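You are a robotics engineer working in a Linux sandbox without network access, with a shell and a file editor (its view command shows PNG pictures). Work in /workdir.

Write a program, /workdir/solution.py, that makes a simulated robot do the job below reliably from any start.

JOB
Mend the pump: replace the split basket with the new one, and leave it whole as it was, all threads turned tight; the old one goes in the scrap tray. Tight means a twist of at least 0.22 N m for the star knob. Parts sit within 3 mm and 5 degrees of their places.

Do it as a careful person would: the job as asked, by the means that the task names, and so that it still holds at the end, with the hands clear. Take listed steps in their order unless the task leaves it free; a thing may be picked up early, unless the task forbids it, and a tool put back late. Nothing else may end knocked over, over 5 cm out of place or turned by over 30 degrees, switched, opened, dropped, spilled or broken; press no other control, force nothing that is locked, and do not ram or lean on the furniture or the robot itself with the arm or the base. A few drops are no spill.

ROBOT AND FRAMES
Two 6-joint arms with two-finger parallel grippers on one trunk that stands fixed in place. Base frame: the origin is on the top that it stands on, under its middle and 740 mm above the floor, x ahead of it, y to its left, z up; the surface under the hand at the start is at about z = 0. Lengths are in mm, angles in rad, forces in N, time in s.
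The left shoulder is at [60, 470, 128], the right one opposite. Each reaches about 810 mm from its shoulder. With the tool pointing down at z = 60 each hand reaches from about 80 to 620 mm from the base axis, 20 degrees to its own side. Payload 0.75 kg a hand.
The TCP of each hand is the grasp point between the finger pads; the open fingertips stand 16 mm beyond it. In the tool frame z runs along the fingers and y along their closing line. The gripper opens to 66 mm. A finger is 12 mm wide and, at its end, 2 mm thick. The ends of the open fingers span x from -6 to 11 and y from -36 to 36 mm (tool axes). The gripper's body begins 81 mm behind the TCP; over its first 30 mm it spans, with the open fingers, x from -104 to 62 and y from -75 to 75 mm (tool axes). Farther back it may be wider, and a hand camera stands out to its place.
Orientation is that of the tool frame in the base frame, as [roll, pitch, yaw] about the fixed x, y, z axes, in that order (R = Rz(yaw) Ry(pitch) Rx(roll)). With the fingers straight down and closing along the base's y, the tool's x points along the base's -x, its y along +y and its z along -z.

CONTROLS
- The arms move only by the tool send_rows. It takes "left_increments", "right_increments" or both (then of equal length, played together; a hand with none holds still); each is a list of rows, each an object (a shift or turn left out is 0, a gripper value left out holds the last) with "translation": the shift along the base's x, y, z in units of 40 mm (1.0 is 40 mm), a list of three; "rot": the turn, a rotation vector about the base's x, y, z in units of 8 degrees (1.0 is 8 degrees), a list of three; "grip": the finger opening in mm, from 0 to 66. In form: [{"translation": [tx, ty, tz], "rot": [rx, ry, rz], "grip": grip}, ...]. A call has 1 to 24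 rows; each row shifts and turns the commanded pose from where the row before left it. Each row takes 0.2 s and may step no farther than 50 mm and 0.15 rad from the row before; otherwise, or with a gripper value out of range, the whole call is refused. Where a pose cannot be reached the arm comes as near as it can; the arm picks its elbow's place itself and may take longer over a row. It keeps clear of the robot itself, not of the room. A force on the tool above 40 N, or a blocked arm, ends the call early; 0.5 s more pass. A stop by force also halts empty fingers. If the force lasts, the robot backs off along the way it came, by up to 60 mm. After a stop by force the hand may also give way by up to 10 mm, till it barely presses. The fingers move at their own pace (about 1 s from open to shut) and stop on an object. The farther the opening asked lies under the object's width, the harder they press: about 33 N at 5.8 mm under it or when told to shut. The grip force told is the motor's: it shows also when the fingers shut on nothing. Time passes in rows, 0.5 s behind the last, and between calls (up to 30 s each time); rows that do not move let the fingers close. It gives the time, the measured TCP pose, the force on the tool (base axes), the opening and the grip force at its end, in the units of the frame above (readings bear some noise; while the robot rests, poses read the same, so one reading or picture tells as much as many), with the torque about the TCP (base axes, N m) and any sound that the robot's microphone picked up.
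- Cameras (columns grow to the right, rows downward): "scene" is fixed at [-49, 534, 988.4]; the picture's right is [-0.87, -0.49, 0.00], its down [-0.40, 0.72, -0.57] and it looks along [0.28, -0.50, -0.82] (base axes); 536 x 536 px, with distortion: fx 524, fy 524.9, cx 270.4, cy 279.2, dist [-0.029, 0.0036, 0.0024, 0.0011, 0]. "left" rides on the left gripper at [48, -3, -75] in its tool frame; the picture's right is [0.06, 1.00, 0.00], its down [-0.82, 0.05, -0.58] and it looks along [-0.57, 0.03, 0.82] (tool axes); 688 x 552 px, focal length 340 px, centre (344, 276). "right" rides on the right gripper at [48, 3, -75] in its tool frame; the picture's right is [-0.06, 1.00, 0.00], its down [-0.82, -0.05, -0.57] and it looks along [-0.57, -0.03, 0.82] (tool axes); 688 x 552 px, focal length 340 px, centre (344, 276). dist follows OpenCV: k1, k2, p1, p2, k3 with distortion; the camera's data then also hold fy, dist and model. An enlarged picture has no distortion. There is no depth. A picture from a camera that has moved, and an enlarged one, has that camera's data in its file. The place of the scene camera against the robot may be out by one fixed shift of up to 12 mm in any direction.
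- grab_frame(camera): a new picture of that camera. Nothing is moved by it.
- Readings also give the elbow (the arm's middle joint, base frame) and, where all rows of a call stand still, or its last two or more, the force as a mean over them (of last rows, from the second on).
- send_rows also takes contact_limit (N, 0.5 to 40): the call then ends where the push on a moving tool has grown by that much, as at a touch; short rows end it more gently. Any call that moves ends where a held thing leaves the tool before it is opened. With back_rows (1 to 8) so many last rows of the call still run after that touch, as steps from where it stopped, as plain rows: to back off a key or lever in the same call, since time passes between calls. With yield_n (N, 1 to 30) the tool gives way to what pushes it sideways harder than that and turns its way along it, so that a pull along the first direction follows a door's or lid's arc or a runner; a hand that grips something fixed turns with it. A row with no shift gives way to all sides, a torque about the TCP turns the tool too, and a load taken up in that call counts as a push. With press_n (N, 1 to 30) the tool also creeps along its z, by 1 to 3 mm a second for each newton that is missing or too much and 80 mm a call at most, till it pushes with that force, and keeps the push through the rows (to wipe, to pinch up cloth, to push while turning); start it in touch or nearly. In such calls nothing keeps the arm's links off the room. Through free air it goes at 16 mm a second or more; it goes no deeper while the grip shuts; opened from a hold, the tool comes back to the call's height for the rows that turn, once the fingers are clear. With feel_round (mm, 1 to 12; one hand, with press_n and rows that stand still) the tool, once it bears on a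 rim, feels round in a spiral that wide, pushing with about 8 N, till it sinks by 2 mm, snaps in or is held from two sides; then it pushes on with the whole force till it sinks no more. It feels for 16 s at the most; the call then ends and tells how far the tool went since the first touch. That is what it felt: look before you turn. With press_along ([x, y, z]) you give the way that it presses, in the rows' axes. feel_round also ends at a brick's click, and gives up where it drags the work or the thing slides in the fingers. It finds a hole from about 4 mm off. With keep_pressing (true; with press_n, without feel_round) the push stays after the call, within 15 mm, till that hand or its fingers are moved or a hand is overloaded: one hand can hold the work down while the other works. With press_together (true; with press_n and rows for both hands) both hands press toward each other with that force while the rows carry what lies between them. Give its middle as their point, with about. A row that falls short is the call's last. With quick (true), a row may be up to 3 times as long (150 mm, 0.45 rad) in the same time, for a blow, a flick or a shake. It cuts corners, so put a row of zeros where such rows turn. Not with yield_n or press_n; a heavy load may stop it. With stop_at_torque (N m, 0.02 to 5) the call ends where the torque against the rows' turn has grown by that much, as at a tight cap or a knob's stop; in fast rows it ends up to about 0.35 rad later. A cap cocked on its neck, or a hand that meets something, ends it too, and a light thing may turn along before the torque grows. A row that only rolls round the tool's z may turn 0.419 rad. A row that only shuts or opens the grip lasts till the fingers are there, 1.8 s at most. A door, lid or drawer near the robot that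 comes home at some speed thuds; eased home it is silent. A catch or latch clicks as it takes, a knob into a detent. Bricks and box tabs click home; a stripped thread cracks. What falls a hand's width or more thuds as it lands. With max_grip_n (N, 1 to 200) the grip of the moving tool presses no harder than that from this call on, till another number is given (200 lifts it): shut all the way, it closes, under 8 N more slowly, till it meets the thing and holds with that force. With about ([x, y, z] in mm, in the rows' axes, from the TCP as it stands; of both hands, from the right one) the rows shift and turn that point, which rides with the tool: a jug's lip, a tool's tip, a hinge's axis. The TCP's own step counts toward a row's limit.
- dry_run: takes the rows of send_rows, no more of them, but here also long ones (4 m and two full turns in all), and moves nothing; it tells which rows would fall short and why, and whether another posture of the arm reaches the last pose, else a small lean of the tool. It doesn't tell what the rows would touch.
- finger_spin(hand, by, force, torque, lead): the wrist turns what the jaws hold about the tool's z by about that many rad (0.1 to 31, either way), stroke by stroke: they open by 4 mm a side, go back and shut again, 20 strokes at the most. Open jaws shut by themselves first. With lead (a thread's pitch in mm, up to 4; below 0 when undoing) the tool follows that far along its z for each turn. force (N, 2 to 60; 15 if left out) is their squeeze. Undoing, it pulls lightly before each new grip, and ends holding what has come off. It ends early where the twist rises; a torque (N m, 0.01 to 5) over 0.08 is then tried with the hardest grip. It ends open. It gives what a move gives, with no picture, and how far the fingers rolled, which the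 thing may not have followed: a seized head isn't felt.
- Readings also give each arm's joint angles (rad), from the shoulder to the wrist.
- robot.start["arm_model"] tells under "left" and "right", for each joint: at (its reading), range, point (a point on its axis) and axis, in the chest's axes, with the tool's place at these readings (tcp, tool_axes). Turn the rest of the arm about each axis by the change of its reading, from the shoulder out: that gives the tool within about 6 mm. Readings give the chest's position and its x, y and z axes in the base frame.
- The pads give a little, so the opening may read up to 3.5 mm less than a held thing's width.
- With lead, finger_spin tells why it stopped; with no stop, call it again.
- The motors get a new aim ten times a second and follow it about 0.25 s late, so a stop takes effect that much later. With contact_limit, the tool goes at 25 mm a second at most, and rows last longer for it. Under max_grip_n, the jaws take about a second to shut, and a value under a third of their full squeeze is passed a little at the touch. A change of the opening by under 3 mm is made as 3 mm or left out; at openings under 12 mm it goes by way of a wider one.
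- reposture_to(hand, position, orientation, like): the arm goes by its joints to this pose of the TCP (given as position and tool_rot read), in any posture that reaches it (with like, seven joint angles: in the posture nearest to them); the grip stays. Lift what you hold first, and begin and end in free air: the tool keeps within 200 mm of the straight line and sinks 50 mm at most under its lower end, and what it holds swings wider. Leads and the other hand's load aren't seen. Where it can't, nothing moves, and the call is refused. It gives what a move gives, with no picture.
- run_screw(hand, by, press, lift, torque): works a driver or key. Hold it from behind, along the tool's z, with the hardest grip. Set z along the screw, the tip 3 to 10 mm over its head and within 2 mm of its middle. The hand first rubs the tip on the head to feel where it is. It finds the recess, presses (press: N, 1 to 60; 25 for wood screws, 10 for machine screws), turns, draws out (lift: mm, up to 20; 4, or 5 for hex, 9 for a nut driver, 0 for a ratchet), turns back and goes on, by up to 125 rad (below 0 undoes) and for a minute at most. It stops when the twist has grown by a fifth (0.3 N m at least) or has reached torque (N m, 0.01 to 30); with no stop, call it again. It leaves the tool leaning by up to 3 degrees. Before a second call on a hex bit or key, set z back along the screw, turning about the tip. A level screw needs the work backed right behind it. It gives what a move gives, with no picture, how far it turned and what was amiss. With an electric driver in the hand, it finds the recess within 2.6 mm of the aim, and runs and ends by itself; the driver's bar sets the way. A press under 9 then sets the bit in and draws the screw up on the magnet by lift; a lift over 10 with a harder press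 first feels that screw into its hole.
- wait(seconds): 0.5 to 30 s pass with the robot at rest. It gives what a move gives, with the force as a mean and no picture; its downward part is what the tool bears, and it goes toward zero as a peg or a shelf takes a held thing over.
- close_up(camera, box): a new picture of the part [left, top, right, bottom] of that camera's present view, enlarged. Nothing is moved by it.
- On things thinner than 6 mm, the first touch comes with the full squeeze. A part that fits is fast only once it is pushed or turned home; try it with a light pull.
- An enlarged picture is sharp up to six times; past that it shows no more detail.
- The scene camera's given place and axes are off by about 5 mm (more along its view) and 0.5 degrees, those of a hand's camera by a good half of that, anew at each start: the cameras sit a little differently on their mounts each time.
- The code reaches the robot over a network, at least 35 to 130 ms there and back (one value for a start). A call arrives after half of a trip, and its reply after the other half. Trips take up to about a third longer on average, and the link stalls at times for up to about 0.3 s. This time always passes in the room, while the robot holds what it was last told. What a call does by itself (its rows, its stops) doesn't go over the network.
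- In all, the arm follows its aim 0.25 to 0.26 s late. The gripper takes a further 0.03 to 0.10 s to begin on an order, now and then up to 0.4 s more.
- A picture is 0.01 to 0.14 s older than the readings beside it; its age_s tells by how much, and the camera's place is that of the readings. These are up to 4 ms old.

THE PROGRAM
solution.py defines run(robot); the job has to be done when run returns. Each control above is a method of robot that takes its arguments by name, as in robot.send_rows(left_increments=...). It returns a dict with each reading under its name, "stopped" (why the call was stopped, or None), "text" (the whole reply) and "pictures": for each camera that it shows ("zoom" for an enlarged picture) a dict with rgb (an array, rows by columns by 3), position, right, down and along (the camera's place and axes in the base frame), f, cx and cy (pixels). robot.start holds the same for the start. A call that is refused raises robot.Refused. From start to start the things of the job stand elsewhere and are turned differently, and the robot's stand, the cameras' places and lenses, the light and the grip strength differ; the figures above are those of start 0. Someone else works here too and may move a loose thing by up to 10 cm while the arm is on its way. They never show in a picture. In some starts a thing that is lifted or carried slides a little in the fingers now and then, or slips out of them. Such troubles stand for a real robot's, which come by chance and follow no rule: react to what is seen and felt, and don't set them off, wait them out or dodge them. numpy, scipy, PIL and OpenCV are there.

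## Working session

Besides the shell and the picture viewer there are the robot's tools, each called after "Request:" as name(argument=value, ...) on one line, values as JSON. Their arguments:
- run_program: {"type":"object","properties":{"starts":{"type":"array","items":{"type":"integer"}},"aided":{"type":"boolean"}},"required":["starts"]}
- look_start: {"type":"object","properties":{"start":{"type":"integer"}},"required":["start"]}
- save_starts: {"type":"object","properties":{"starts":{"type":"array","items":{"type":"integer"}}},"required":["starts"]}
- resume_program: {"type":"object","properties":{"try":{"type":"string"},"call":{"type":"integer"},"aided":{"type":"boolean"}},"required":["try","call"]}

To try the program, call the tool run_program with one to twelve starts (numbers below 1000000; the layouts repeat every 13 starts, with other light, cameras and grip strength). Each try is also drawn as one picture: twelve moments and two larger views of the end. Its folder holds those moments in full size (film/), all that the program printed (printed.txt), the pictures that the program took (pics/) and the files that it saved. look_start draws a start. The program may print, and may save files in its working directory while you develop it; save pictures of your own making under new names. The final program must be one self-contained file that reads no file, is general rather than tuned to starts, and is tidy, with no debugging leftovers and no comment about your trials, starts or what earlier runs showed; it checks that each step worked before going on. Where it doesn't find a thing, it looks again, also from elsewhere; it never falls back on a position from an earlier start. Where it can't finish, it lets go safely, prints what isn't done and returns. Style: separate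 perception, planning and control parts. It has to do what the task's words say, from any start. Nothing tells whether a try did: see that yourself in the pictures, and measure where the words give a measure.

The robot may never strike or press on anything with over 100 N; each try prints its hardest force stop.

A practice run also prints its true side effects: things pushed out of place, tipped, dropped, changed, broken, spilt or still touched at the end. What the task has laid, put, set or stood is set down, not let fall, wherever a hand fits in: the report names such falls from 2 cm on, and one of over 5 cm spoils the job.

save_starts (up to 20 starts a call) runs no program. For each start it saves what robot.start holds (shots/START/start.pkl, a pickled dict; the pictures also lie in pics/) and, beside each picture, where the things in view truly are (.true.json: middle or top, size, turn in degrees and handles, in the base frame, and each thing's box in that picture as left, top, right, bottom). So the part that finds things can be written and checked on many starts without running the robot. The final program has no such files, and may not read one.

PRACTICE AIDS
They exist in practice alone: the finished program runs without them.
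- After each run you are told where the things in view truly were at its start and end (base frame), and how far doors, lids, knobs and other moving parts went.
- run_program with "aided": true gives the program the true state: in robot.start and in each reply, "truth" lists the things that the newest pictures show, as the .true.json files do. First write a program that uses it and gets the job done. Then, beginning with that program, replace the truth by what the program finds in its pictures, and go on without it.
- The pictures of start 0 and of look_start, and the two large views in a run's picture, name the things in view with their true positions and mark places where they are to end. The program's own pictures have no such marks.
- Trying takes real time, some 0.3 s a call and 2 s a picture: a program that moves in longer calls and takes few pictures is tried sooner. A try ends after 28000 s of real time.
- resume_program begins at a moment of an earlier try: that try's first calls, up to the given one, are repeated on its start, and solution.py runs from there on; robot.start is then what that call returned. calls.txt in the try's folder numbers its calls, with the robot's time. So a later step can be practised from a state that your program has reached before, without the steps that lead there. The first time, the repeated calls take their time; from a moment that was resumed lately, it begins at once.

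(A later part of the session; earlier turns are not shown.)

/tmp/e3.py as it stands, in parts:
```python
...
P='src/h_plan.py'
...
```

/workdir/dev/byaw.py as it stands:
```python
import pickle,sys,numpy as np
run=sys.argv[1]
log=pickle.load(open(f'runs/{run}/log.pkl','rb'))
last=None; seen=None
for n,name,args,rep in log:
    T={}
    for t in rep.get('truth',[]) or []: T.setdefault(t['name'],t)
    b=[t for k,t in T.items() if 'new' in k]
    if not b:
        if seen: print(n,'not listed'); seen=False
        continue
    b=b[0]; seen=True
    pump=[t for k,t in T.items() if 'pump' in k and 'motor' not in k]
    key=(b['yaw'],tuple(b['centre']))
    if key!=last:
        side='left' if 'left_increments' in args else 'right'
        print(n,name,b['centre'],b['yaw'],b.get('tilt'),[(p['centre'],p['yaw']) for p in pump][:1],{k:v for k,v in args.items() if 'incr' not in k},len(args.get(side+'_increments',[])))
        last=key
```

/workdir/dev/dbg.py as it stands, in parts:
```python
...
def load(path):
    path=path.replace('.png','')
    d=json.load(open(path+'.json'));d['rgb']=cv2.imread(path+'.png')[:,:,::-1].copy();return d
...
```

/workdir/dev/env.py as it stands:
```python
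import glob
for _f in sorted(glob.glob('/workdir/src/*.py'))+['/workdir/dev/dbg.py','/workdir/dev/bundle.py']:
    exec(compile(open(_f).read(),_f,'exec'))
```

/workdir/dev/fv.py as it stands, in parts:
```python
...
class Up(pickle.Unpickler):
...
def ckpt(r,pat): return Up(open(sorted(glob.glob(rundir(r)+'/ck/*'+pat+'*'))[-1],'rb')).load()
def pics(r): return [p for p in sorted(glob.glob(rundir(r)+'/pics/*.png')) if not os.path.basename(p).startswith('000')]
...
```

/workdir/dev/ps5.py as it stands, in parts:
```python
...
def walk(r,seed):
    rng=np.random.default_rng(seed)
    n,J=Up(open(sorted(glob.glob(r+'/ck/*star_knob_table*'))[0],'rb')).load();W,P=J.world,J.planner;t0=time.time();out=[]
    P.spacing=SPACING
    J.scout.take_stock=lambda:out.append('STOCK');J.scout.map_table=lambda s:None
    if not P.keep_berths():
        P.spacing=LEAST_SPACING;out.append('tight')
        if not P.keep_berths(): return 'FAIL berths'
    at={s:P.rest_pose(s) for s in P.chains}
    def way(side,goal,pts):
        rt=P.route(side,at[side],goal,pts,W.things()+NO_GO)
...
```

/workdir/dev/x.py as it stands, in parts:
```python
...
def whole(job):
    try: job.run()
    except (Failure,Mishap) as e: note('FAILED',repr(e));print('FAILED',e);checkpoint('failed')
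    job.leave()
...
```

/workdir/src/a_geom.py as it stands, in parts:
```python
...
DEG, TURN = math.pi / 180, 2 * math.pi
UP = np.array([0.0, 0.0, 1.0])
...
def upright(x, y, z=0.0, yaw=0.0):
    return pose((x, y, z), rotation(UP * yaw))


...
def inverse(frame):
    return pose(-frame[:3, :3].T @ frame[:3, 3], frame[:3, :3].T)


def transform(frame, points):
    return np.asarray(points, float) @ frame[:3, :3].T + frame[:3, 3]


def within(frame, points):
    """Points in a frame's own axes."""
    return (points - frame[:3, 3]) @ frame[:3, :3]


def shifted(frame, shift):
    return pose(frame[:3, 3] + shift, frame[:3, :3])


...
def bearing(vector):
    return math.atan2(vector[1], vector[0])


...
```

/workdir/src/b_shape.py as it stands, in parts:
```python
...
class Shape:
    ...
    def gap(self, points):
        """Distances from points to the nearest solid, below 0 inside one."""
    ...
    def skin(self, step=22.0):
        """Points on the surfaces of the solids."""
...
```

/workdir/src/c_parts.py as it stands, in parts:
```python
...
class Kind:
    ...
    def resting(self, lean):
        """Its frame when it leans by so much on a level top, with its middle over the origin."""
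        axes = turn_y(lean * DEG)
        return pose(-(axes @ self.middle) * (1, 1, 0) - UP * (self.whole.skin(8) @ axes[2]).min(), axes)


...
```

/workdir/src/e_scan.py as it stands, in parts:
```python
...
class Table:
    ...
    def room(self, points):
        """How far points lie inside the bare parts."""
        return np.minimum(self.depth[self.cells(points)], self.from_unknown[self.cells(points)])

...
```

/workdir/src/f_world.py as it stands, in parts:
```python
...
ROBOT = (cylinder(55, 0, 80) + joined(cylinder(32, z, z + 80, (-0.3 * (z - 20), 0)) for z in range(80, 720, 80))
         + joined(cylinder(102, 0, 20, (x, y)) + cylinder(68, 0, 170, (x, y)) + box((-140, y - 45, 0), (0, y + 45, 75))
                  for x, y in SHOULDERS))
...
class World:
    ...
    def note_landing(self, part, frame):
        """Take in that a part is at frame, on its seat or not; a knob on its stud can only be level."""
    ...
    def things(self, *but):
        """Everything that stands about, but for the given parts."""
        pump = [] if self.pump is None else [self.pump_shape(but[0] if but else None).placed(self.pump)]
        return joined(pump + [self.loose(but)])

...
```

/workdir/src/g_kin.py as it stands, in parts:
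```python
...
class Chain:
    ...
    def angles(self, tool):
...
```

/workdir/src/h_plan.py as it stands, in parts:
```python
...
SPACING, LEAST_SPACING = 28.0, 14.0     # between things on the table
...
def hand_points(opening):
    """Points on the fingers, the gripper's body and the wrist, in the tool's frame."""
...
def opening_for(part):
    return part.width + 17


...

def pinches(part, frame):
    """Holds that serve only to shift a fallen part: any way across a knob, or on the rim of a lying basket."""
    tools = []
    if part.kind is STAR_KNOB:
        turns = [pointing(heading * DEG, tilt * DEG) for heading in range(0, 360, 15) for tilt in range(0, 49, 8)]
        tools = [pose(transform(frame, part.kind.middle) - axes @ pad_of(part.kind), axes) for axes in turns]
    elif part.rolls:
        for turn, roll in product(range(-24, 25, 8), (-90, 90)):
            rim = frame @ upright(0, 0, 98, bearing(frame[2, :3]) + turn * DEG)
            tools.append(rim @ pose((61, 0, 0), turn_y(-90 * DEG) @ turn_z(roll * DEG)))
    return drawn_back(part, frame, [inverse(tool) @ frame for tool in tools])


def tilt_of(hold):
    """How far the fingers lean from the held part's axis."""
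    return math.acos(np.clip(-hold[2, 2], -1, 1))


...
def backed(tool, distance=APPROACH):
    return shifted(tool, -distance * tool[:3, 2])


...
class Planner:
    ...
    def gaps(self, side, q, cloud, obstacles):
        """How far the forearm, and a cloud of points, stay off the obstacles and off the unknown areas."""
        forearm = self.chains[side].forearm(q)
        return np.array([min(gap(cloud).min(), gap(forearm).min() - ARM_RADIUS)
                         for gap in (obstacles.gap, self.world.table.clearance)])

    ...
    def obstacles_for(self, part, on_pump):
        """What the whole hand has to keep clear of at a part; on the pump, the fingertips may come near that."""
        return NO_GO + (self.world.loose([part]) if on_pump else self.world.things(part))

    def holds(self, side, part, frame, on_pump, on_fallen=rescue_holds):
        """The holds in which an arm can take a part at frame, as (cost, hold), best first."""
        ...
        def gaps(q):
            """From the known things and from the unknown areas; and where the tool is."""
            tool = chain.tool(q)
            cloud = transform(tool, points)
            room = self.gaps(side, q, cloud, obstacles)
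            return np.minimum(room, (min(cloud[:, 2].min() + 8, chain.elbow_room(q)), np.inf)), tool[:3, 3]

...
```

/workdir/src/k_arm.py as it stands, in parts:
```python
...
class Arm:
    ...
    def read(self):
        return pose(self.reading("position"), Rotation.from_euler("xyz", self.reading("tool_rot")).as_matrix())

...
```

View /workdir/start0/pics/000_scene.png

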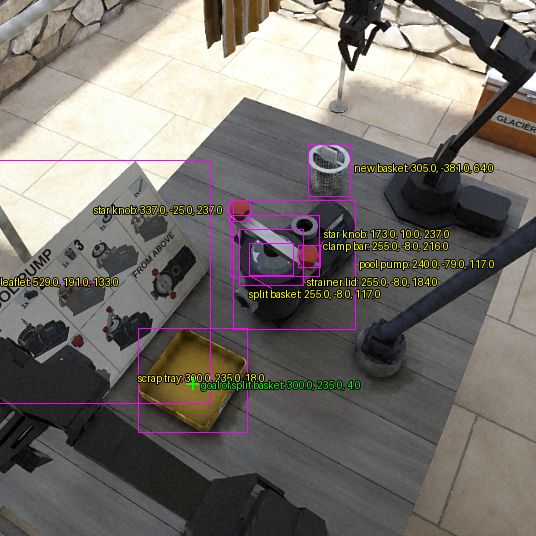

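```bash
cd /workdir && python3 dev/byaw.py 042_start198 | tail -8 | cut -c1-170; awk '$1>=500 && $1<=580' runs/042_start198/notes.txt | grep -v "fit part" | cut -c1-150; for r in 039_start177 040_start186 040_start192 034_start143 034_start146 042_start216; do echo $r; python3 dev/byaw.py $r | tail -4 | cut -c1-170; done
```

```text
385 send_rows [210.0, -37.0, 120.0] 83.0 2 [([199.0, -110.0, 117.0], -98.0)] {} 4
386 send_rows [210.0, -36.0, 119.0] 83.0 2 [([199.0, -110.0, 117.0], -98.0)] {} 4
387 send_rows [209.0, -38.0, 117.0] 83.0 0 [([199.0, -110.0, 117.0], -98.0)] {} 5
388 send_rows [209.0, -37.0, 117.0] 83.0 0 [([199.0, -110.0, 117.0], -98.0)] {} 5
550 send_rows [209.0, -38.0, 117.0] 78.0 0 [([200.0, -110.0, 117.0], -97.0)] {'max_grip_n': 12, 'stop_at_torque': 0.14} 6
570 send_rows [209.0, -39.0, 117.0] 79.0 0 [([200.0, -110.0, 117.0], -97.0)] {'max_grip_n': 12, 'stop_at_torque': 0.14} 6
578 send_rows [210.0, -38.0, 117.0] 98.0 0 [([200.0, -110.0, 117.0], -97.0)] {'max_grip_n': 12, 'stop_at_torque': 0.14} 24
638 send_rows [209.0, -38.0, 117.0] 98.0 0 [([199.0, -110.0, 117.0], -97.0)] {} 4
 501       swept right 1 p [288.3 -46.8 294. ] [ 3.6 -1.1  2.7  0.3 -0.1 -0.1] F [-1.9, -3.4, -3.9] tw -0.02 w 55.2 0.1
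 502        match right (1.5, 0.5) 0.76/183 [-0.5 -0.5  0.  -0.1  0.1  0. ] pic 105
 502       ->  [202.5 -33.    0.  -96.9   0. ] err [-7.7  3.3  2.1  1.5  2.2  0.2]
 502      star knob believed [285.8 -43.2 243.8 -80.5   0. ] true [([310.0, 516.0, 15.0], 109.0, 0), ([292.0, -49.0, 245.0], -81.0, 0)]
 503      settled p [286.7 -46.2 294.6] [ 2.2 -0.5  3.3  0.3 -0.2 -0. ] F [0.0, -1.3, -0.8] tw -0.00 w 55.2 0.0
 506      settled p [285.9 -43.1 256.2] [ 0.3  0.3 -0.2  0.2  0.3  0. ] F [-2.0, -3.7, -2.8] tw -0.01 w 55.2 0.2
 506     # screw swing 1.40
 509      settled p [286.4 -43.5 257.6] [ 0.3 -0.1  1.3  0.2  0.2  0. ] F [-1.4, -1.4, -2.2] tw 0.00 w 55.2 0.0
 509      settled p [286.4 -43.5 257.6] [ 0.3 -0.1  1.3  0.2  0.2  0. ] F [-1.4, -1.4, -2.2] tw 0.00 w 55.2 0.0
 511      stroke 1.40 -> 2.79 False z229.8 p [284.8 -42.7 256.7] [-0.7  0.3  0.9 -0.4 -0.   0. ] F [-3.5, -4.4, -0.1] tw 0.03 w 38.0 9.8
 516      settled p [286.1 -43.1 259.2] [ 0.   0.3  3.4  0.1 -0.2  0. ] F [-3.1, -5.4, -4.0] tw 0.00 w 55.0 0.0
 516      settled p [286.1 -43.1 259.2] [ 0.   0.3  3.4  0.1 -0.2  0. ] F [-3.1, -5.4, -4.0] tw 0.00 w 55.0 0.0
 518      stroke 1.40 -> 2.79 False z229.3 p [287.1 -43.5 259.9] [ 1.7 -0.5  4.7 -0.1  0.1 -0. ] F [1.7, 3.2, 9.6] tw 0.03 w 38.0 9.9
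 523      settled p [286.7 -42.5 252.8] [ 0.6  0.9 -2.4 -0.   0.1 -0.1] F [1.0, 2.9, 1.9] tw -0.02 w 55.0 0.1
 523      settled p [286.7 -42.5 252.8] [ 0.6  0.9 -2.4 -0.   0.1 -0.1] F [1.0, 2.9, 1.9] tw -0.02 w 55.0 0.1
 525      stroke 1.40 -> 2.79 False z228.7 p [285.7 -43.1 252.2] [ 0.3 -0.1 -2.5  0.1 -0.   0. ] F [0.3, 1.2, 0.3] tw 0.07 w 38.8 10.1
 528      settled p [286.5 -43.7 255. ] [ 0.4 -0.3  0.3  0.1  0.  -0. ] F [0.4, 0.9, 0.1] tw -0.01 w 55.8 0.0
 528      settled p [286.5 -43.7 255. ] [ 0.4 -0.3  0.3  0.1  0.  -0. ] F [0.4, 0.9, 0.1] tw -0.01 w 55.8 0.0
 530      stroke 1.40 -> 2.79 False z228.2 p [285.2 -42.8 255. ] [-0.3  0.3  0.9 -0.3 -0.   0. ] F [1.6, 1.2, 2.0] tw 0.02 w 39.0 9.8
 533      star knob believed [285.6 -43.1 241.6   6.5   0. ] true [([310.0, 516.0, 15.0], 109.0, 0), ([292.0, -49.0, 243.0], 6.0, 0)]
 533      pump true [([200.0, -110.0, 117.0], -97.0, 0)]
 534      settled p [285.7 -43.  252.9] [-0.1  0.2 -1.2  0.1 -0.  -0.2] F [1.0, 2.7, 1.9] tw -0.05 w 56.0 0.1
 534      settled p [285.7 -43.  252.9] [-0.1  0.2 -1.2  0.1 -0.  -0.2] F [1.0, 2.7, 1.9] tw -0.05 w 56.0 0.1
 536      stroke 1.40 -> 2.79 False z227.6 p [285.9 -43.  254.9] [ 0.7 -0.1  1.3  0.3 -0.2 -0. ] F [1.4, 4.2, 2.1] tw -0.01 w 38.0 9.8
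 539      settled p [285.3 -42.7 251.2] [-0.5  0.6 -2.4 -0.   0.3  0.1] F [-0.5, -0.9, -2.0] tw -0.01 w 55.0 0.0
 539      settled p [285.3 -42.7 251.2] [-0.5  0.6 -2.4 -0.   0.3  0.1] F [-0.5, -0.9, -2.0] tw -0.01 w 55.0 0.0
 541      stroke 1.40 -> 2.79 False z227.0 p [286.1 -43.3 251.4] [ 0.9 -0.3 -1.7  0.  -0.3 -0. ] F [1.0, 0.1, 0.8] tw -0.03 w 38.8 9.4
 543      settled p [286.7 -42.3 251.1] [ 0.8  0.9 -2.  -0.1  0.5 -0.1] F [-2.0, -3.6, -2.5] tw 0.04 w 55.8 0.1
 543      settled p [286.7 -42.3 251.1] [ 0.8  0.9 -2.  -0.1  0.5 -0.1] F [-2.0, -3.6, -2.5] tw 0.04 w 55.8 0.1
 545      stroke 1.40 -> 2.79 False z226.5 p [286.4 -43.1 250.6] [ 1.2 -0.1 -1.9 -0.1 -0.2  0. ] F [2.9, 3.7, 4.9] tw -0.01 w 38.8 10.0
 548      settled p [286.6 -43.1 252.9] [ 0.7  0.1  0.5 -0.   0.1  0.2] F [-1.6, -3.0, -2.1] tw 0.00 w 55.8 0.1
 548      settled p [286.6 -43.1 252.9] [ 0.7  0.1  0.5 -0.   0.1  0.2] F [-1.6, -3.0, -2.1] tw 0.00 w 55.8 0.1
 550      stroke 1.40 -> 2.80 False z225.9 p [285.7 -43.1 254.2] [ 0.5 -0.2  2.3  0.2 -0.3 -0. ] F [-0.2, -1.0, -0.9] tw -0.01 w 38.0 9.5
 553      star knob believed [285.5 -43.4 239.4  87.9   0. ] true [([310.0, 516.0, 15.0], 109.0, 0), ([292.0, -49.0, 240.0], 87.0, 0)]
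 553      pump true [([200.0, -110.0, 117.0], -97.0, 0)]
 556      settled p [286.4 -43.1 250.3] [ 0.7  0.5 -1.6 -0.2  0.2 -0. ] F [-1.3, -3.2, -3.0] tw 0.00 w 55.0 0.1
 556      settled p [286.4 -43.1 250.3] [ 0.7  0.5 -1.6 -0.2  0.2 -0. ] F [-1.3, -3.2, -3.0] tw 0.00 w 55.0 0.1
 558      stroke 1.40 -> 2.79 False z225.4 p [285.5 -43.1 250.4] [ 0.4  0.2 -0.9  0.1 -0.1 -0. ] F [-0.3, -2.8, 0.7] tw 0.01 w 38.5 9.4
 563      settled p [286.6 -42.3 252.6] [ 0.9  1.3  1.3  0.2 -0.1 -0. ] F [0.8, 3.3, 1.4] tw -0.00 w 55.5 0.1
 563      settled p [286.6 -42.3 252.6] [ 0.9  1.3  1.3  0.2 -0.1 -0. ] F [0.8, 3.3, 1.4] tw -0.00 w 55.5 0.1
 565      stroke 1.40 -> 2.79 False z224.8 p [285.6 -42.9 252. ] [ 0.5  0.4  1.2 -0.3  0.2 -0. ] F [1.0, 3.3, 5.7] tw 0.05 w 39.0 10.0
 568      settled p [286.5 -43.9 252. ] [ 0.8 -0.3  1.2  0.3 -0.2  0. ] F [-1.2, -2.7, -1.4] tw -0.02 w 55.0 0.0
 568      settled p [286.5 -43.9 252. ] [ 0.8 -0.3  1.2  0.3 -0.2  0. ] F [-1.2, -2.7, -1.4] tw -0.02 w 55.0 0.0
 570      stroke 1.40 -> 2.79 False z224.3 p [285.7 -42.9 252.7] [ 0.6  0.5  2.4 -0.4 -0.   0. ] F [0.9, 0.4, -0.1] tw -0.01 w 38.0 10.2
 572      settled p [286.8 -43.2 251.5] [ 1.1  0.4  1.3  0.2 -0.  -0.2] F [2.2, 2.8, 1.7] tw 0.07 w 55.0 0.1
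 572      settled p [286.8 -43.2 251.5] [ 1.1  0.4  1.3  0.2 -0.  -0.2] F [2.2, 2.8, 1.7] tw 0.07 w 55.0 0.1
 574      stroke 1.40 -> 2.78 False z223.7 p [284.2 -42.6 250.4] [-0.9  0.7  0.7 -0.1  0.  -0. ] F [2.4, 3.4, -0.6] tw 0.00 w 38.0 9.3
 577      star knob believed [285.5 -43.  237.2 174.    0. ] true [([310.0, 516.0, 15.0], 109.0, 0), ([292.0, -49.0, 238.0], 173.0, 0)]
 577      pump true [([200.0, -110.0, 117.0], -97.0, 0)]
 577      settled p [286.7 -44.  249.4] [ 0.9 -0.8 -0.3 -0.   0.1 -0.1] F [3.2, 4.8, 3.5] tw 0.01 w 55.0 0.1
 577      settled p [286.7 -44.  249.4] [ 0.9 -0.8 -0.3 -0.   0.1 -0.1] F [3.2, 4.8, 3.5] tw 0.01 w 55.0 0.1
 579      stroke 1.40 -> 2.79 False z223.2 p [285.3 -42.8 249. ] [ 0.1  0.1 -0.1 -0.1 -0.1  0. ] F [0.8, 1.9, -0.1] tw -0.01 w 39.0 9.8
039_start177
503 send_rows [262.0, 3.0, 117.0] -93.0 0 [([262.0, -71.0, 117.0], -90.0)] {'max_grip_n': 12, 'stop_at_torque': 0.14} 19
560 send_rows [262.0, 3.0, 117.0] -63.0 0 [([262.0, -71.0, 117.0], -90.0)] {'max_grip_n': 12, 'stop_at_torque': 0.14} 6
594 send_rows [262.0, 3.0, 117.0] -71.0 0 [([262.0, -71.0, 117.0], -90.0)] {'max_grip_n': 12, 'stop_at_torque': 0.14} 24
607 send_rows [261.0, 3.0, 117.0] -71.0 0 [([262.0, -71.0, 117.0], -90.0)] {'max_grip_n': 12, 'stop_at_torque': 0.14} 24
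040_start186
371 send_rows [227.0, -45.0, 117.0] 98.0 0 [([236.0, -118.0, 117.0], -82.0)] {} 4
525 send_rows [226.0, -45.0, 117.0] 98.0 0 [([236.0, -118.0, 117.0], -82.0)] {'max_grip_n': 12, 'stop_at_torque': 0.14} 23
528 send_rows [226.0, -46.0, 117.0] 89.0 0 [([236.0, -118.0, 117.0], -82.0)] {'max_grip_n': 12, 'stop_at_torque': 0.14} 22
618 send_rows [225.0, -46.0, 117.0] 89.0 0 [([236.0, -118.0, 117.0], -83.0)] {'max_grip_n': 12, 'stop_at_torque': 0.14} 21
040_start192
504 send_rows [203.0, -85.0, 117.0] 111.0 0 [([236.0, -150.0, 117.0], -63.0)] {'max_grip_n': 12, 'stop_at_torque': 0.14} 14
505 send_rows [202.0, -85.0, 117.0] 111.0 0 [([235.0, -150.0, 117.0], -63.0)] {} 14
508 send_rows [202.0, -86.0, 117.0] 111.0 0 [([235.0, -150.0, 117.0], -63.0)] {'max_grip_n': 12, 'stop_at_torque': 0.14} 14
512 send_rows [201.0, -87.0, 117.0] 112.0 0 [([234.0, -151.0, 117.0], -62.0)] {'max_grip_n': 12, 'stop_at_torque': 0.14} 14
034_start143
310 send_rows [256.0, -9.0, 119.0] 78.0 1 [([240.0, -79.0, 117.0], -102.0)] {} 4
311 send_rows [256.0, -9.0, 118.0] 78.0 1 [([240.0, -79.0, 117.0], -102.0)] {} 4
312 send_rows [256.0, -7.0, 117.0] 78.0 0 [([240.0, -79.0, 117.0], -102.0)] {} 5
473 send_rows [255.0, -9.0, 117.0] 85.0 0 [([240.0, -79.0, 117.0], -102.0)] {} 19
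034_start146
487 send_rows [210.0, -37.0, 117.0] 82.0 0 [([200.0, -110.0, 117.0], -98.0)] {} 11
537 send_rows [211.0, -37.0, 117.0] 82.0 0 [([200.0, -111.0, 117.0], -98.0)] {} 24
558 send_rows [209.0, -39.0, 117.0] 88.0 0 [([200.0, -111.0, 117.0], -98.0)] {'max_grip_n': 12, 'stop_at_torque': 0.14} 24
625 send_rows [209.0, -39.0, 117.0] 87.0 0 [([200.0, -111.0, 117.0], -98.0)] {} 4
042_start216
676 send_rows [261.0, 2.0, 117.0] -89.0 0 [([260.0, -71.0, 117.0], -90.0)] {'max_grip_n': 12, 'stop_at_torque': 0.14} 24
682 send_rows [260.0, 2.0, 117.0] -89.0 0 [([260.0, -71.0, 117.0], -90.0)] {} 24
711 send_rows [260.0, 2.0, 117.0] -90.0 0 [([260.0, -71.0, 117.0], -90.0)] {'max_grip_n': 12, 'stop_at_torque': 0.14} 24
722 send_rows [259.0, 2.0, 117.0] -84.0 0 [([260.0, -71.0, 117.0], -90.0)] {'max_grip_n': 12, 'stop_at_torque': 0.14} 24
```

```bash
cd /workdir && cat > dev/byaw3.py <<'E'
import pickle,sys,glob,re,numpy as np,os,collections
stat=collections.Counter(); ev=collections.defaultdict(list)
for d in sorted(sum([glob.glob(f'runs/{p}_*') for p in sys.argv[1:]],[])):
    try: log=pickle.load(open(d+'/log.pkl','rb'))
    except Exception: continue
    notes=open(d+'/notes.txt').read()
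    c=[int(a) for a in re.findall(r'^ *(\d+) +===== .*? t ',notes,re.M)]
    if len(c)<10: continue
    last=None; grip=None; kind=None
    for n,name,args,rep in log:
        old=n<c[2]
        if not (old or n>c[8]): last=None; continue
        if 'max_grip_n' in args: grip=args['max_grip_n']
        rows=[r for k in args if 'incr' in k for r in args[k]]
        side='left' if 'left_increments' in args else 'right'
        if 'stop_at_torque' in args:
            mv=[r for r in rows if 'rot' in r]
            if rows and 'grip' in rows[0]:
                kind=('old' if old else 'new','orbit' if any(abs(r['translation'][0])>1e-6 for r in mv) else 'roll',grip,'fast' if max(np.linalg.norm(r['rot']) for r in mv)>0.9 else 'slow'); stat[kind]+=1
            k=kind
        else: k=('old' if old else 'new','other',grip if rows and rep.get(side+'_gripper_width',66)<42 else 'open')
        T={t['name']:t for t in rep.get('truth',[]) or []}
        b=[t for key,t in T.items() if ('split' if old else 'new') in key]; p=[t for key,t in T.items() if 'pump' in key]
        if b and p:
            cur=(b[0]['yaw']-p[0]['yaw'],p[0]['centre'][0],p[0]['centre'][1])
            if last is not None:
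                dy=(cur[0]-last[0]+90)%180-90
                if abs(dy)>=2: ev[k].append(int(dy))
                if cur[1:]!=last[1:]: stat[k+('pumpmoved',)]+=1
            last=cur
        else: last=None
for k in sorted(set(stat)|set(ev),key=str):
    if k[-1]!='pumpmoved': print(k,stat[k],'pump moved',stat[k+('pumpmoved',)],ev.get(k,''))
E
python3 dev/byaw3.py 034 039 040 041 042
```

```text
('new', 'orbit', 12, 'fast') 974 pump moved 26 [6, 2, 2, -4, 30, -8, -9, -6, 5, 4, -5, 19, 6]
('new', 'orbit', 12, 'slow') 66 pump moved 1 [-5]
('new', 'orbit', 200, 'fast') 59 pump moved 6 
('new', 'orbit', 200, 'slow') 3 pump moved 0 
('new', 'other', 'open') 0 pump moved 26 [7]
('new', 'other', 200) 0 pump moved 31 [2, 2]
('new', 'roll', 12, 'fast') 423 pump moved 55 
('new', 'roll', 12, 'slow') 65 pump moved 0 
('new', 'roll', 200, 'fast') 56 pump moved 1 
('old', 'orbit', 20, 'fast') 86 pump moved 0 
('old', 'orbit', 8, 'fast') 1016 pump moved 19 
('old', 'orbit', 8, 'slow') 13 pump moved 0 
('old', 'roll', 20, 'fast') 63 pump moved 1 
('old', 'roll', 8, 'fast') 446 pump moved 8 
```

```bash
cd /workdir && cat dev/fv.py | head -60; cat dev/ed.py; cat mk.sh; grep -n "def resume" -A25 dev/x.py | head -50
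```

```text
exec(open('/workdir/dev/env.py').read())
import sys
G=globals()
class Up(pickle.Unpickler):
    def persistent_load(s,k): return None if k=='@robot' else G[k]
def rundir(r): return sorted(glob.glob(f'/workdir/runs/*{r}*'))[-1] if not str(r).startswith('/') else r
def fits(r): return Up(open(rundir(r)+'/fits.pkl','rb')).load()
def ckpt(r,pat): return Up(open(sorted(glob.glob(rundir(r)+'/ck/*'+pat+'*'))[-1],'rb')).load()
def pics(r): return [p for p in sorted(glob.glob(rundir(r)+'/pics/*.png')) if not os.path.basename(p).startswith('000')]
def fview(r,f):
    v=View(load(pics(r)[f[1]-1]),f[3]);v.cover*=1-np.unpackbits(f[4])[:v.cover.size].reshape(v.cover.shape);return v
def fdraw(r,f,scale=1,which=7,gain=1.3):
    v=fview(r,f);im=draw(v,[(f[5],f[which],f[10])],scale,gain);cv2.putText(im,f'{f[0]} p{f[1]} {f[2]} {f[8]:.2f}/{f[9]}',(5,20),0,.7,(255,255,0),2);return im
if __name__=='__main__':
    r=sys.argv[1];F=fits(r);want=[int(a) for a in sys.argv[2:]]
    sheet([fdraw(r,f) for f in F if f[1] in want],cols=3,scale=1 if len(want)<3 else .75)
def sub(path,a,b):
    path='/workdir/'+path;s=open(path).read(); assert s.count(a)==1,(path,a,s.count(a)); open(path,'w').write(s.replace(a,b))
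def cut(path,a,b,new):
    path='/workdir/'+path;s=open(path).read(); assert s.count(a)==1,(path,a,s.count(a));i=s.index(a);j=s.index(b,i+1) if b else len(s);open(path,'w').write(s[:i]+new+s[j:])
#!/bin/sh
cd /workdir; cat src/*.py dev/x.py "$@" > solution.py
149:def resume(R,path):
150-    with open(glob.glob(path)[0],'rb') as f: R.n,JOB[0]=Up(f).load()
151-    JOB[0].prepare=lambda:None;del JOB[0].prepare;Job.prepare=lambda s:None
152-    return JOB[0]
153-def whole(job):
154-    try: job.run()
155-    except (Failure,Mishap) as e: note('FAILED',repr(e));print('FAILED',e);checkpoint('failed')
156-    job.leave()
157-def run(robot):
158-    R=REC[0]=Rec(robot)
159-    try: main(R)
160-    except Exception as e:
161-        note(traceback.format_exc()[-1500:] if not isinstance(e,(Mishap,Failure)) else repr(e));print('EXC',repr(e))
162-    finally:
163-        print('real %.0f'%(time.time()-T0),'steps left',len(JOB[0].steps) if JOB[0] else None)
164-        note('END t',R.t,'real %.0f'%(time.time()-T0));R.save();dump(FITS,'fits.pkl');dump(DRIVES,'drives.pkl');checkpoint('end')
```

```bash
cd /workdir && python3 dev/fv.py 042_start213 108 107 && python3 -c "
from PIL import Image; im=Image.open('/tmp/a.png'); print(im.size)"
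```

```text
(2064, 2208)
```

```bash
cd /workdir && python3 -c "
exec(open('dev/fv.py').read().split('if __name__')[0])
p=pics('042_start213'); print(p[107])
im=cv2.imread(p[107]); cv2.imwrite('/tmp/a.png',np.clip(im*1.4,0,255).astype('uint8'))"
```

```text
/workdir/runs/042_start213/pics/499_left.png
```

View /tmp/a.png

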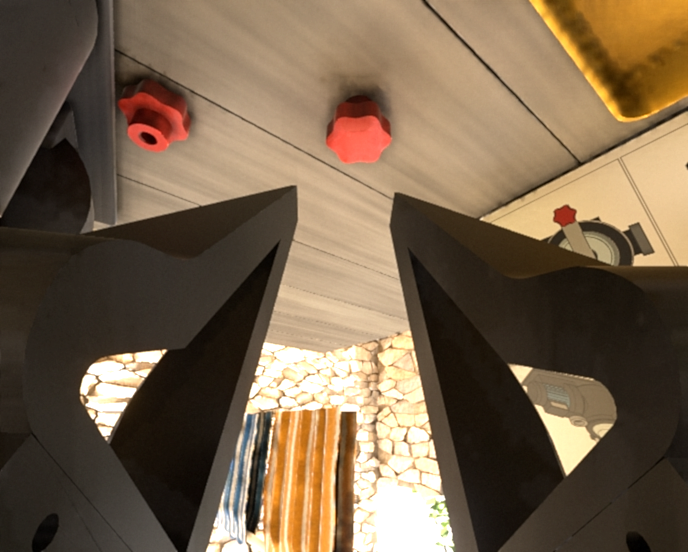

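```bash
cd /workdir && cat > /tmp/p1.py <<'E'
exec(open('/workdir/dev/fv.py').read().split('if __name__')[0])
import time,collections
n,job=ckpt('042_start213','failed')
w,pl=job.world,job.planner
k=[p for p in w.knobs if p.fallen][0]
print(np.round(k.frame,2), np.round(inverse(w.pump)@k.frame,1)[:3,3], k.cramped)
for side in ('left','right'):
    for gen in (rescue_holds,pinches):
        hs=list(gen(k,k.frame)); why=collections.Counter(); best=[]
        obstacles=pl.obstacles_for(k,False); chain=pl.chains[side]
        for hold in hs:
            tool=k.frame@inverse(hold)
            ease=min(chain.ease(t) for t in (tool, shifted(tool, UP * 40), backed(tool)))
            if ease<.3: why['ease']+=1; continue
            hand=hand_points(opening_for(k)); pts,tips,q=transform(tool,hand),hand[:,2]>=-30,chain.angles(tool)
            g,l=pl.gaps(side,q,pts[~tips],obstacles)
            best.append((round(min(g,obstacles.gap(pts[tips]).min()+10,pts[~tips,2].min()),1),round(g,1),round(obstacles.gap(pts[tips]).min(),1),round(l),round(ease,2),round(tilt_of(tool)/DEG) if 0 else round(math.acos(-tool[2,2])/DEG),round(bearing(tool[:3,2])/DEG)))
        print(side,gen.__name__,len(hs),why,sorted(best)[::-1][:5])
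    t=time.time();print(len(pl.holds(side,k,k.frame,False,pinches)),time.time()-t)
E
python3 /tmp/p1.py
```

```text
[[ -1.     0.07  -0.02 277.73]
 [  0.07   1.    -0.03 -74.57]
 [  0.02  -0.03  -1.    31.38]
 [  0.     0.     0.     1.  ]] [55.9 84.6 31.4] True
left rescue_holds 76 Counter({'ease': 48}) [(np.float64(-3.8), np.float64(-3.8), np.float64(-9.1), 90, 0.38, 30, -150), (np.float64(-12.9), np.float64(-12.9), np.float64(-14.2), 102, 0.33, 22, -149), (np.float64(-23.2), np.float64(-23.2), np.float64(-28.2), 85, 1.0, 38, -121), (np.float64(-29.2), np.float64(-29.2), np.float64(-29.3), 93, 1.0, 30, -121), (np.float64(-37.5), np.float64(-37.5), np.float64(-29.6), 103, 1.0, 22, -121)]
left pinches 168 Counter({'ease': 111}) [(np.float64(-0.0), np.float64(-0.0), np.float64(-5.4), 58, 0.35, 48, -150), (np.float64(-6.2), np.float64(-6.2), np.float64(-10.9), 77, 0.38, 40, -150), (np.float64(-10.0), np.float64(-8.3), np.float64(-20.0), 53, 1.0, 48, -135), (np.float64(-14.6), np.float64(-14.6), np.float64(-17.7), 101, 0.37, 32, -150), (np.float64(-14.7), np.float64(-14.7), np.float64(-24.0), 75, 1.0, 40, -135)]
0 0.3638782501220703
right rescue_holds 76 Counter({'ease': 9}) [(np.float64(-3.8), np.float64(-3.8), np.float64(-9.1), 90, 1.0, 30, -150), (np.float64(-12.9), np.float64(-12.9), np.float64(-14.2), 102, 1.0, 22, -149), (np.float64(-14.8), np.float64(-14.8), np.float64(-2.5), 92, 1.0, 29, -178), (np.float64(-22.9), np.float64(-22.9), np.float64(-4.7), 104, 1.0, 21, -177), (np.float64(-23.8), np.float64(-23.8), np.float64(-8.4), 120, 1.0, 13, -174)]
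right pinches 168 Counter({'ease': 29}) [(np.float64(9.3), np.float64(9.3), np.float64(1.4), 52, 1.0, 48, 180), (np.float64(3.1), np.float64(3.1), np.float64(0.8), 72, 1.0, 40, 180), (np.float64(1.9), np.float64(6.8), np.float64(-8.1), 67, 1.0, 48, 165), (np.float64(-2.5), np.float64(-1.5), np.float64(-12.5), 84, 1.0, 40, 165), (np.float64(-3.5), np.float64(-3.5), np.float64(4.5), 70, 0.83, 40, -165)]
0 0.7184889316558838
```

```bash
cd /workdir && cat dev/mc.py
```

```text
exec(open('/workdir/dev/fv.py').read().split("if __name__")[0])
import time
what=sys.argv[1];N=int(sys.argv[2]);rng=np.random.default_rng(5)
res={}
t0=time.time()
for d in sorted(glob.glob('/workdir/runs/034_*')):
    pat={'knob':'*star_knob_table*','basket':'*new_basket_seat*','bar':'*clamp_bar_table*','lid':'*strainer_lid_table*'}[what]
    n,J=Up(open(sorted(glob.glob(d+'/ck/'+pat))[0],'rb')).load();W,P=J.world,J.planner;P.spacing=LEAST_SPACING
    part={'knob':W.knobs[0],'basket':W.new,'bar':W.bar,'lid':W.lid}[what];kind=part.kind
    a=(W.pump@part.seat)[:3,3]*(1,1,0);b=(part.frame if what=='basket' else part.berth)[:3,3]
    k=0
    while k<N:
        p=a+(b-a)*rng.random()+np.r_[rng.normal(0,90,2),0];lean=rng.choice({'knob':(57,57,90,180,0),'basket':(82,),'bar':(0,),'lid':(0,)}[what])
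        fr=upright(*p,rng.random()*TURN)@kind.resting(lean)@upright(0,0,0,rng.random()*TURN)
        part.frame=part.mount=None
        if (W.things(part)+ROBOT).gap(transform(fr,kind.whole.skin(8))).min()<1 or W.table.room(p[None])[0]<0: continue
        k+=1;W.note_landing(part,fr);part.cramped=True
        t1=time.time();c=P.carry(part,ANYWHERE);ok='none' if c is None else 'carry' if c.relay is None else 'shift';ok=='carry' or print(ok,lean,'%.0fs'%(time.time()-t1),c and (round(c.cost),c.relay[:2,3].round(),round(tilt_of(fr@inverse(c.hold))/DEG)),flush=True)
        if c is None and hasattr(P,'shift') and P.shift(part) is not None: ok='shift'
        res.setdefault(int(lean),[]).append(ok)
        if ok=='none' and len(sys.argv)>3: print(d[-3:],p[:2].round(),lean,round(bearing(fr[:3,2])/DEG),'pump',W.pump[:2,3].round(),'gap',round(W.things(part).gap(transform(fr,kind.whole.skin(8))).min()))
print(what,{l:{k:v.count(k) for k in set(v)} for l,v in res.items()},'%.0fs'%(time.time()-t0))
```

```bash
cd /workdir && cat > /tmp/mc2.py <<'E'
exec(open('/workdir/dev/fv.py').read().split("if __name__")[0])
import time,inspect
top=int(sys.argv[1]);N=int(sys.argv[2]);rng=np.random.default_rng(7)
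src=open('/workdir/src/h_plan.py').read()
i=src.index('def pinches');j=src.index('def tilt_of')
exec(src[i:j].replace('range(0, 49, 8)',f'range(0, {top+1}, 8)'))
res=[];t0=time.time()
for d in sorted(glob.glob('/workdir/runs/042_*')):
    n,J=Up(open(sorted(glob.glob(d+'/ck/*star_knob_table*'))[0],'rb')).load();W,P=J.world,J.planner;P.spacing=LEAST_SPACING
    part=W.knobs[0];kind=part.kind;k=0
    while k<N:
        a=(W.pump@W.knobs[rng.integers(2)].seat)[:3,3]*(1,1,0)
        p=a+np.r_[rng.normal(0,50,2),0];lean=rng.choice((57,57,90,180,0))
        fr=upright(*p,rng.random()*TURN)@kind.resting(lean)@upright(0,0,0,rng.random()*TURN)
        part.frame=part.mount=None
        g=(W.things(part)+ROBOT).gap(transform(fr,kind.whole.skin(8))).min()
        if g<-3 or g>40 or W.table.room(p[None])[0]<0: continue
        k+=1;W.note_landing(part,fr);part.cramped=True
        ok=any(P.holds(s,part,fr,False,gen) for gen in (rescue_holds,pinches) for s in P.chains)
        res.append((g,ok))
res=np.array(res)
print(top,[(lo,int(((res[:,0]>=lo)&(res[:,0]<lo+10)).sum()),round(res[(res[:,0]>=lo)&(res[:,0]<lo+10),1].mean(),2)) for lo in (-3,7,17,27)],res[:,1].mean(),'%.0fs'%(time.time()-t0))
E
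(OMP_NUM_THREADS=1 python3 /tmp/mc2.py 48 10 & OMP_NUM_THREADS=1 python3 /tmp/mc2.py 72 10; wait)
```

```text
48 [(-3, 39, np.float64(0.21)), (7, 24, np.float64(0.17)), (17, 32, np.float64(0.41)), (27, 22, np.float64(0.5))] 0.31666666666666665 156s
72 [(-3, 39, np.float64(0.21)), (7, 24, np.float64(0.17)), (17, 32, np.float64(0.41)), (27, 22, np.float64(0.5))] 0.31666666666666665 161s
```

```bash
cd /workdir && cat > /tmp/mc2.py <<'E'
exec(open('/workdir/dev/fv.py').read().split("if __name__")[0])
import time,inspect
N=int(sys.argv[1]);rng=np.random.default_rng(7)
src=open('/workdir/src/h_plan.py').read()
i=src.index('def pinches');j=src.index('def tilt_of')
exec(src[i:j].replace('range(0, 49, 8)','range(-72, 73, 8)'))
res=[];t0=time.time()
for d in sorted(glob.glob('/workdir/runs/042_*'))[int(sys.argv[2])::2]:
    n,J=Up(open(sorted(glob.glob(d+'/ck/*star_knob_table*'))[0],'rb')).load();W,P=J.world,J.planner;P.spacing=LEAST_SPACING
    part=W.knobs[0];kind=part.kind;k=0
    while k<N:
        a=(W.pump@W.knobs[rng.integers(2)].seat)[:3,3]*(1,1,0)
        p=a+np.r_[rng.normal(0,50,2),0];lean=rng.choice((57,57,90,180,0))
        fr=upright(*p,rng.random()*TURN)@kind.resting(lean)@upright(0,0,0,rng.random()*TURN)
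        part.frame=part.mount=None
        g=(W.things(part)+ROBOT).gap(transform(fr,kind.whole.skin(8))).min()
        if g<-3 or g>40 or W.table.room(p[None])[0]<0: continue
        k+=1;W.note_landing(part,fr);part.cramped=True
        obstacles=P.obstacles_for(part,False);hand=hand_points(opening_for(part));tips=hand[:,2]>=-30;best={}
        for hold in pinches(part,fr):
            tool=fr@inverse(hold);pts=transform(tool,hand);flip=tool[2,0]>1e-6
            gap0=None
            for side,chain in P.chains.items():
                ease=min(chain.ease(t) for t in (tool, shifted(tool, UP * 40), backed(tool)))
                if ease<.3: continue
                gg,l=P.gaps(side,chain.angles(tool),pts[~tips],obstacles)
                gg=min(gg,obstacles.gap(pts[tips]).min()+10,pts[~tips,2].min())
                if gg>best.get(flip,(-99,))[0]: best[flip]=(round(gg),round(math.acos(-tool[2,2])/DEG),side[0],round(l))
        res.append((g,best.get(False,(-99,))[0],best.get(True,(-99,))[0]))
        if k<3: print(d[-3:],p[:2].round(),within(W.pump,p)[:2].round(),round(g),lean,best,flush=True)
res=np.array(res)
for th in (10,5,0): print(th,(res[:,1]>=th).mean().round(2),(res[:,2]>=th).mean().round(2),(res[:,1:].max(1)>=th).mean().round(2))
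print('%.0fs'%(time.time()-t0))
E
(OMP_NUM_THREADS=1 python3 /tmp/mc2.py 10 0 > /tmp/o1 & OMP_NUM_THREADS=1 python3 /tmp/mc2.py 10 1 >/tmp/o2; wait); cat /tmp/o1 /tmp/o2 | sed 's/np.False_/N/; s/np.True_/F/'
```

```text
207 [264. 214.] [-66.  96.] 31 0 {F: (11, 24, 'l', 74), N: (7, 32, 'l', 76)}
207 [ 28. 102.] [  14. -154.] 30 90 {F: (24, 32, 'l', -28), N: (19, 40, 'l', -32)}Traceback (most recent call last):
  File "/tmp/mc2.py", line 28, in <module>
    if gg>best.get(flip,(-99,))[0]: best[flip]=(round(gg),round(math.acos(-tool[2,2])/DEG),side[0],round(l))
                                                                ~~~~~~~~~^^^^^^^^^^^^
ValueError: math domain error
Traceback (most recent call last):
  File "/tmp/mc2.py", line 28, in <module>
    if gg>best.get(flip,(-99,))[0]: best[flip]=(round(gg),round(math.acos(-tool[2,2])/DEG),side[0],round(l))
                                                                ~~~~~~~~~^^^^^^^^^^^^
ValueError: math domain error
```

```bash
cd /workdir && sed -i 's/math.acos(-tool\[2,2\])/math.acos(min(1,-tool[2,2]))/' /tmp/mc2.py && (OMP_NUM_THREADS=1 python3 /tmp/mc2.py 10 0 > /tmp/o1 & OMP_NUM_THREADS=1 python3 /tmp/mc2.py 10 1 >/tmp/o2; wait); cat /tmp/o1 /tmp/o2 | sed 's/np.False_/N/; s/np.True_/F/'
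```

```text
198 [118.  22.] [-44. -91.] 15 57 {F: (-10, 24, 'r', -94), N: (-16, 32, 'l', -90)}
198 [104.  -5.] [ -16. -101.] 17 0 {F: (-16, 16, 'r', -49), N: (-19, 24, 'r', -77)}
208 [184.  50.] [-40. -89.] 9 57 {F: (15, 40, 'l', 5), N: (10, 48, 'l', 4)}
208 [348. -85.] [65. 95.] 4 0 {F: (14, 40, 'r', -9), N: (10, 48, 'r', 11)}
210 [ 428. -214.] [ 44. 122.] 37 90 {F: (22, 32, 'r', 61), N: (15, 40, 'r', 58)}
210 [315. -12.] [  22. -109.] 26 0 {F: (16, 32, 'r', -14), N: (10, 48, 'r', -12)}
212 [115. -77.] [  10. -117.] 33 90 {F: (14, 40, 'r', 17), N: (10, 48, 'r', 12)}
212 [334. -44.] [ 10. 104.] 20 90 {F: (17, 40, 'r', 121), N: (7, 48, 'r', 120)}
214 [361.  21.] [-45.  98.] 21 57 {F: (11, 40, 'l', 6), N: (1, 48, 'l', -60)}
214 [295.  64.] [-93.  34.] 15 90 {F: (-1, 48, 'l', 28), N: (1, 48, 'l', 29)}
216 [151. -20.] [  26. -118.] 32 57 {F: (3, 24, 'l', -10), N: (-3, 24, 'l', 1)}
216 [371.  25.] [-15. 103.] 22 90 {F: (18, 40, 'l', -80), N: (8, 48, 'l', -95)}
10 0.33 0.47 0.5
5 0.48 0.57 0.6
0 0.68 0.73 0.82
103s
207 [264. 214.] [-66.  96.] 31 0 {F: (11, 24, 'l', 74), N: (7, 32, 'l', 76)}
207 [ 28. 102.] [  14. -154.] 30 90 {F: (24, 32, 'l', -28), N: (19, 40, 'l', -32)}
209 [260.  84.] [14. 81.] -3 0 {F: (-1, 40, 'l', 66), N: (-5, 40, 'l', 56)}
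209 [326.  90.] [  5. 147.] 36 57 {F: (18, 32, 'l', 69), N: (15, 32, 'l', 67)}
211 [302. -86.] [38. 99.] 17 0 {F: (0, 40, 'r', 66), N: (-1, 40, 'r', 70)}
211 [103.  13.] [ -34. -112.] 26 90 {F: (-10, 8, 'r', -15), N: (1, 56, 'l', -48)}
213 [268.  25.] [-44.  85.] 10 180 {F: (8, 40, 'l', 63), N: (-1, 48, 'r', 58)}
213 [267.   6.] [-25.  82.] 3 90 {F: (5, 40, 'l', 76), N: (3, 56, 'l', 38)}
215 [ 111. -112.] [ -55. -106.] 34 180 {F: (21, 32, 'r', -49), N: (11, 48, 'r', -67)}
215 [238.  18.] [-43.  76.] 2 57 {F: (9, 40, 'l', 110), N: (-2, 48, 'l', 109)}
219 [209.  60.] [40. 93.] 11 180 {F: (10, 40, 'r', 41), N: (3, 48, 'r', 28)}
219 [205.  36.] [ 26. 113.] 26 57 {F: (15, 40, 'l', 100), N: (11, 48, 'r', 25)}
10 0.3 0.43 0.48
5 0.45 0.62 0.63
0 0.65 0.75 0.77
102s
```

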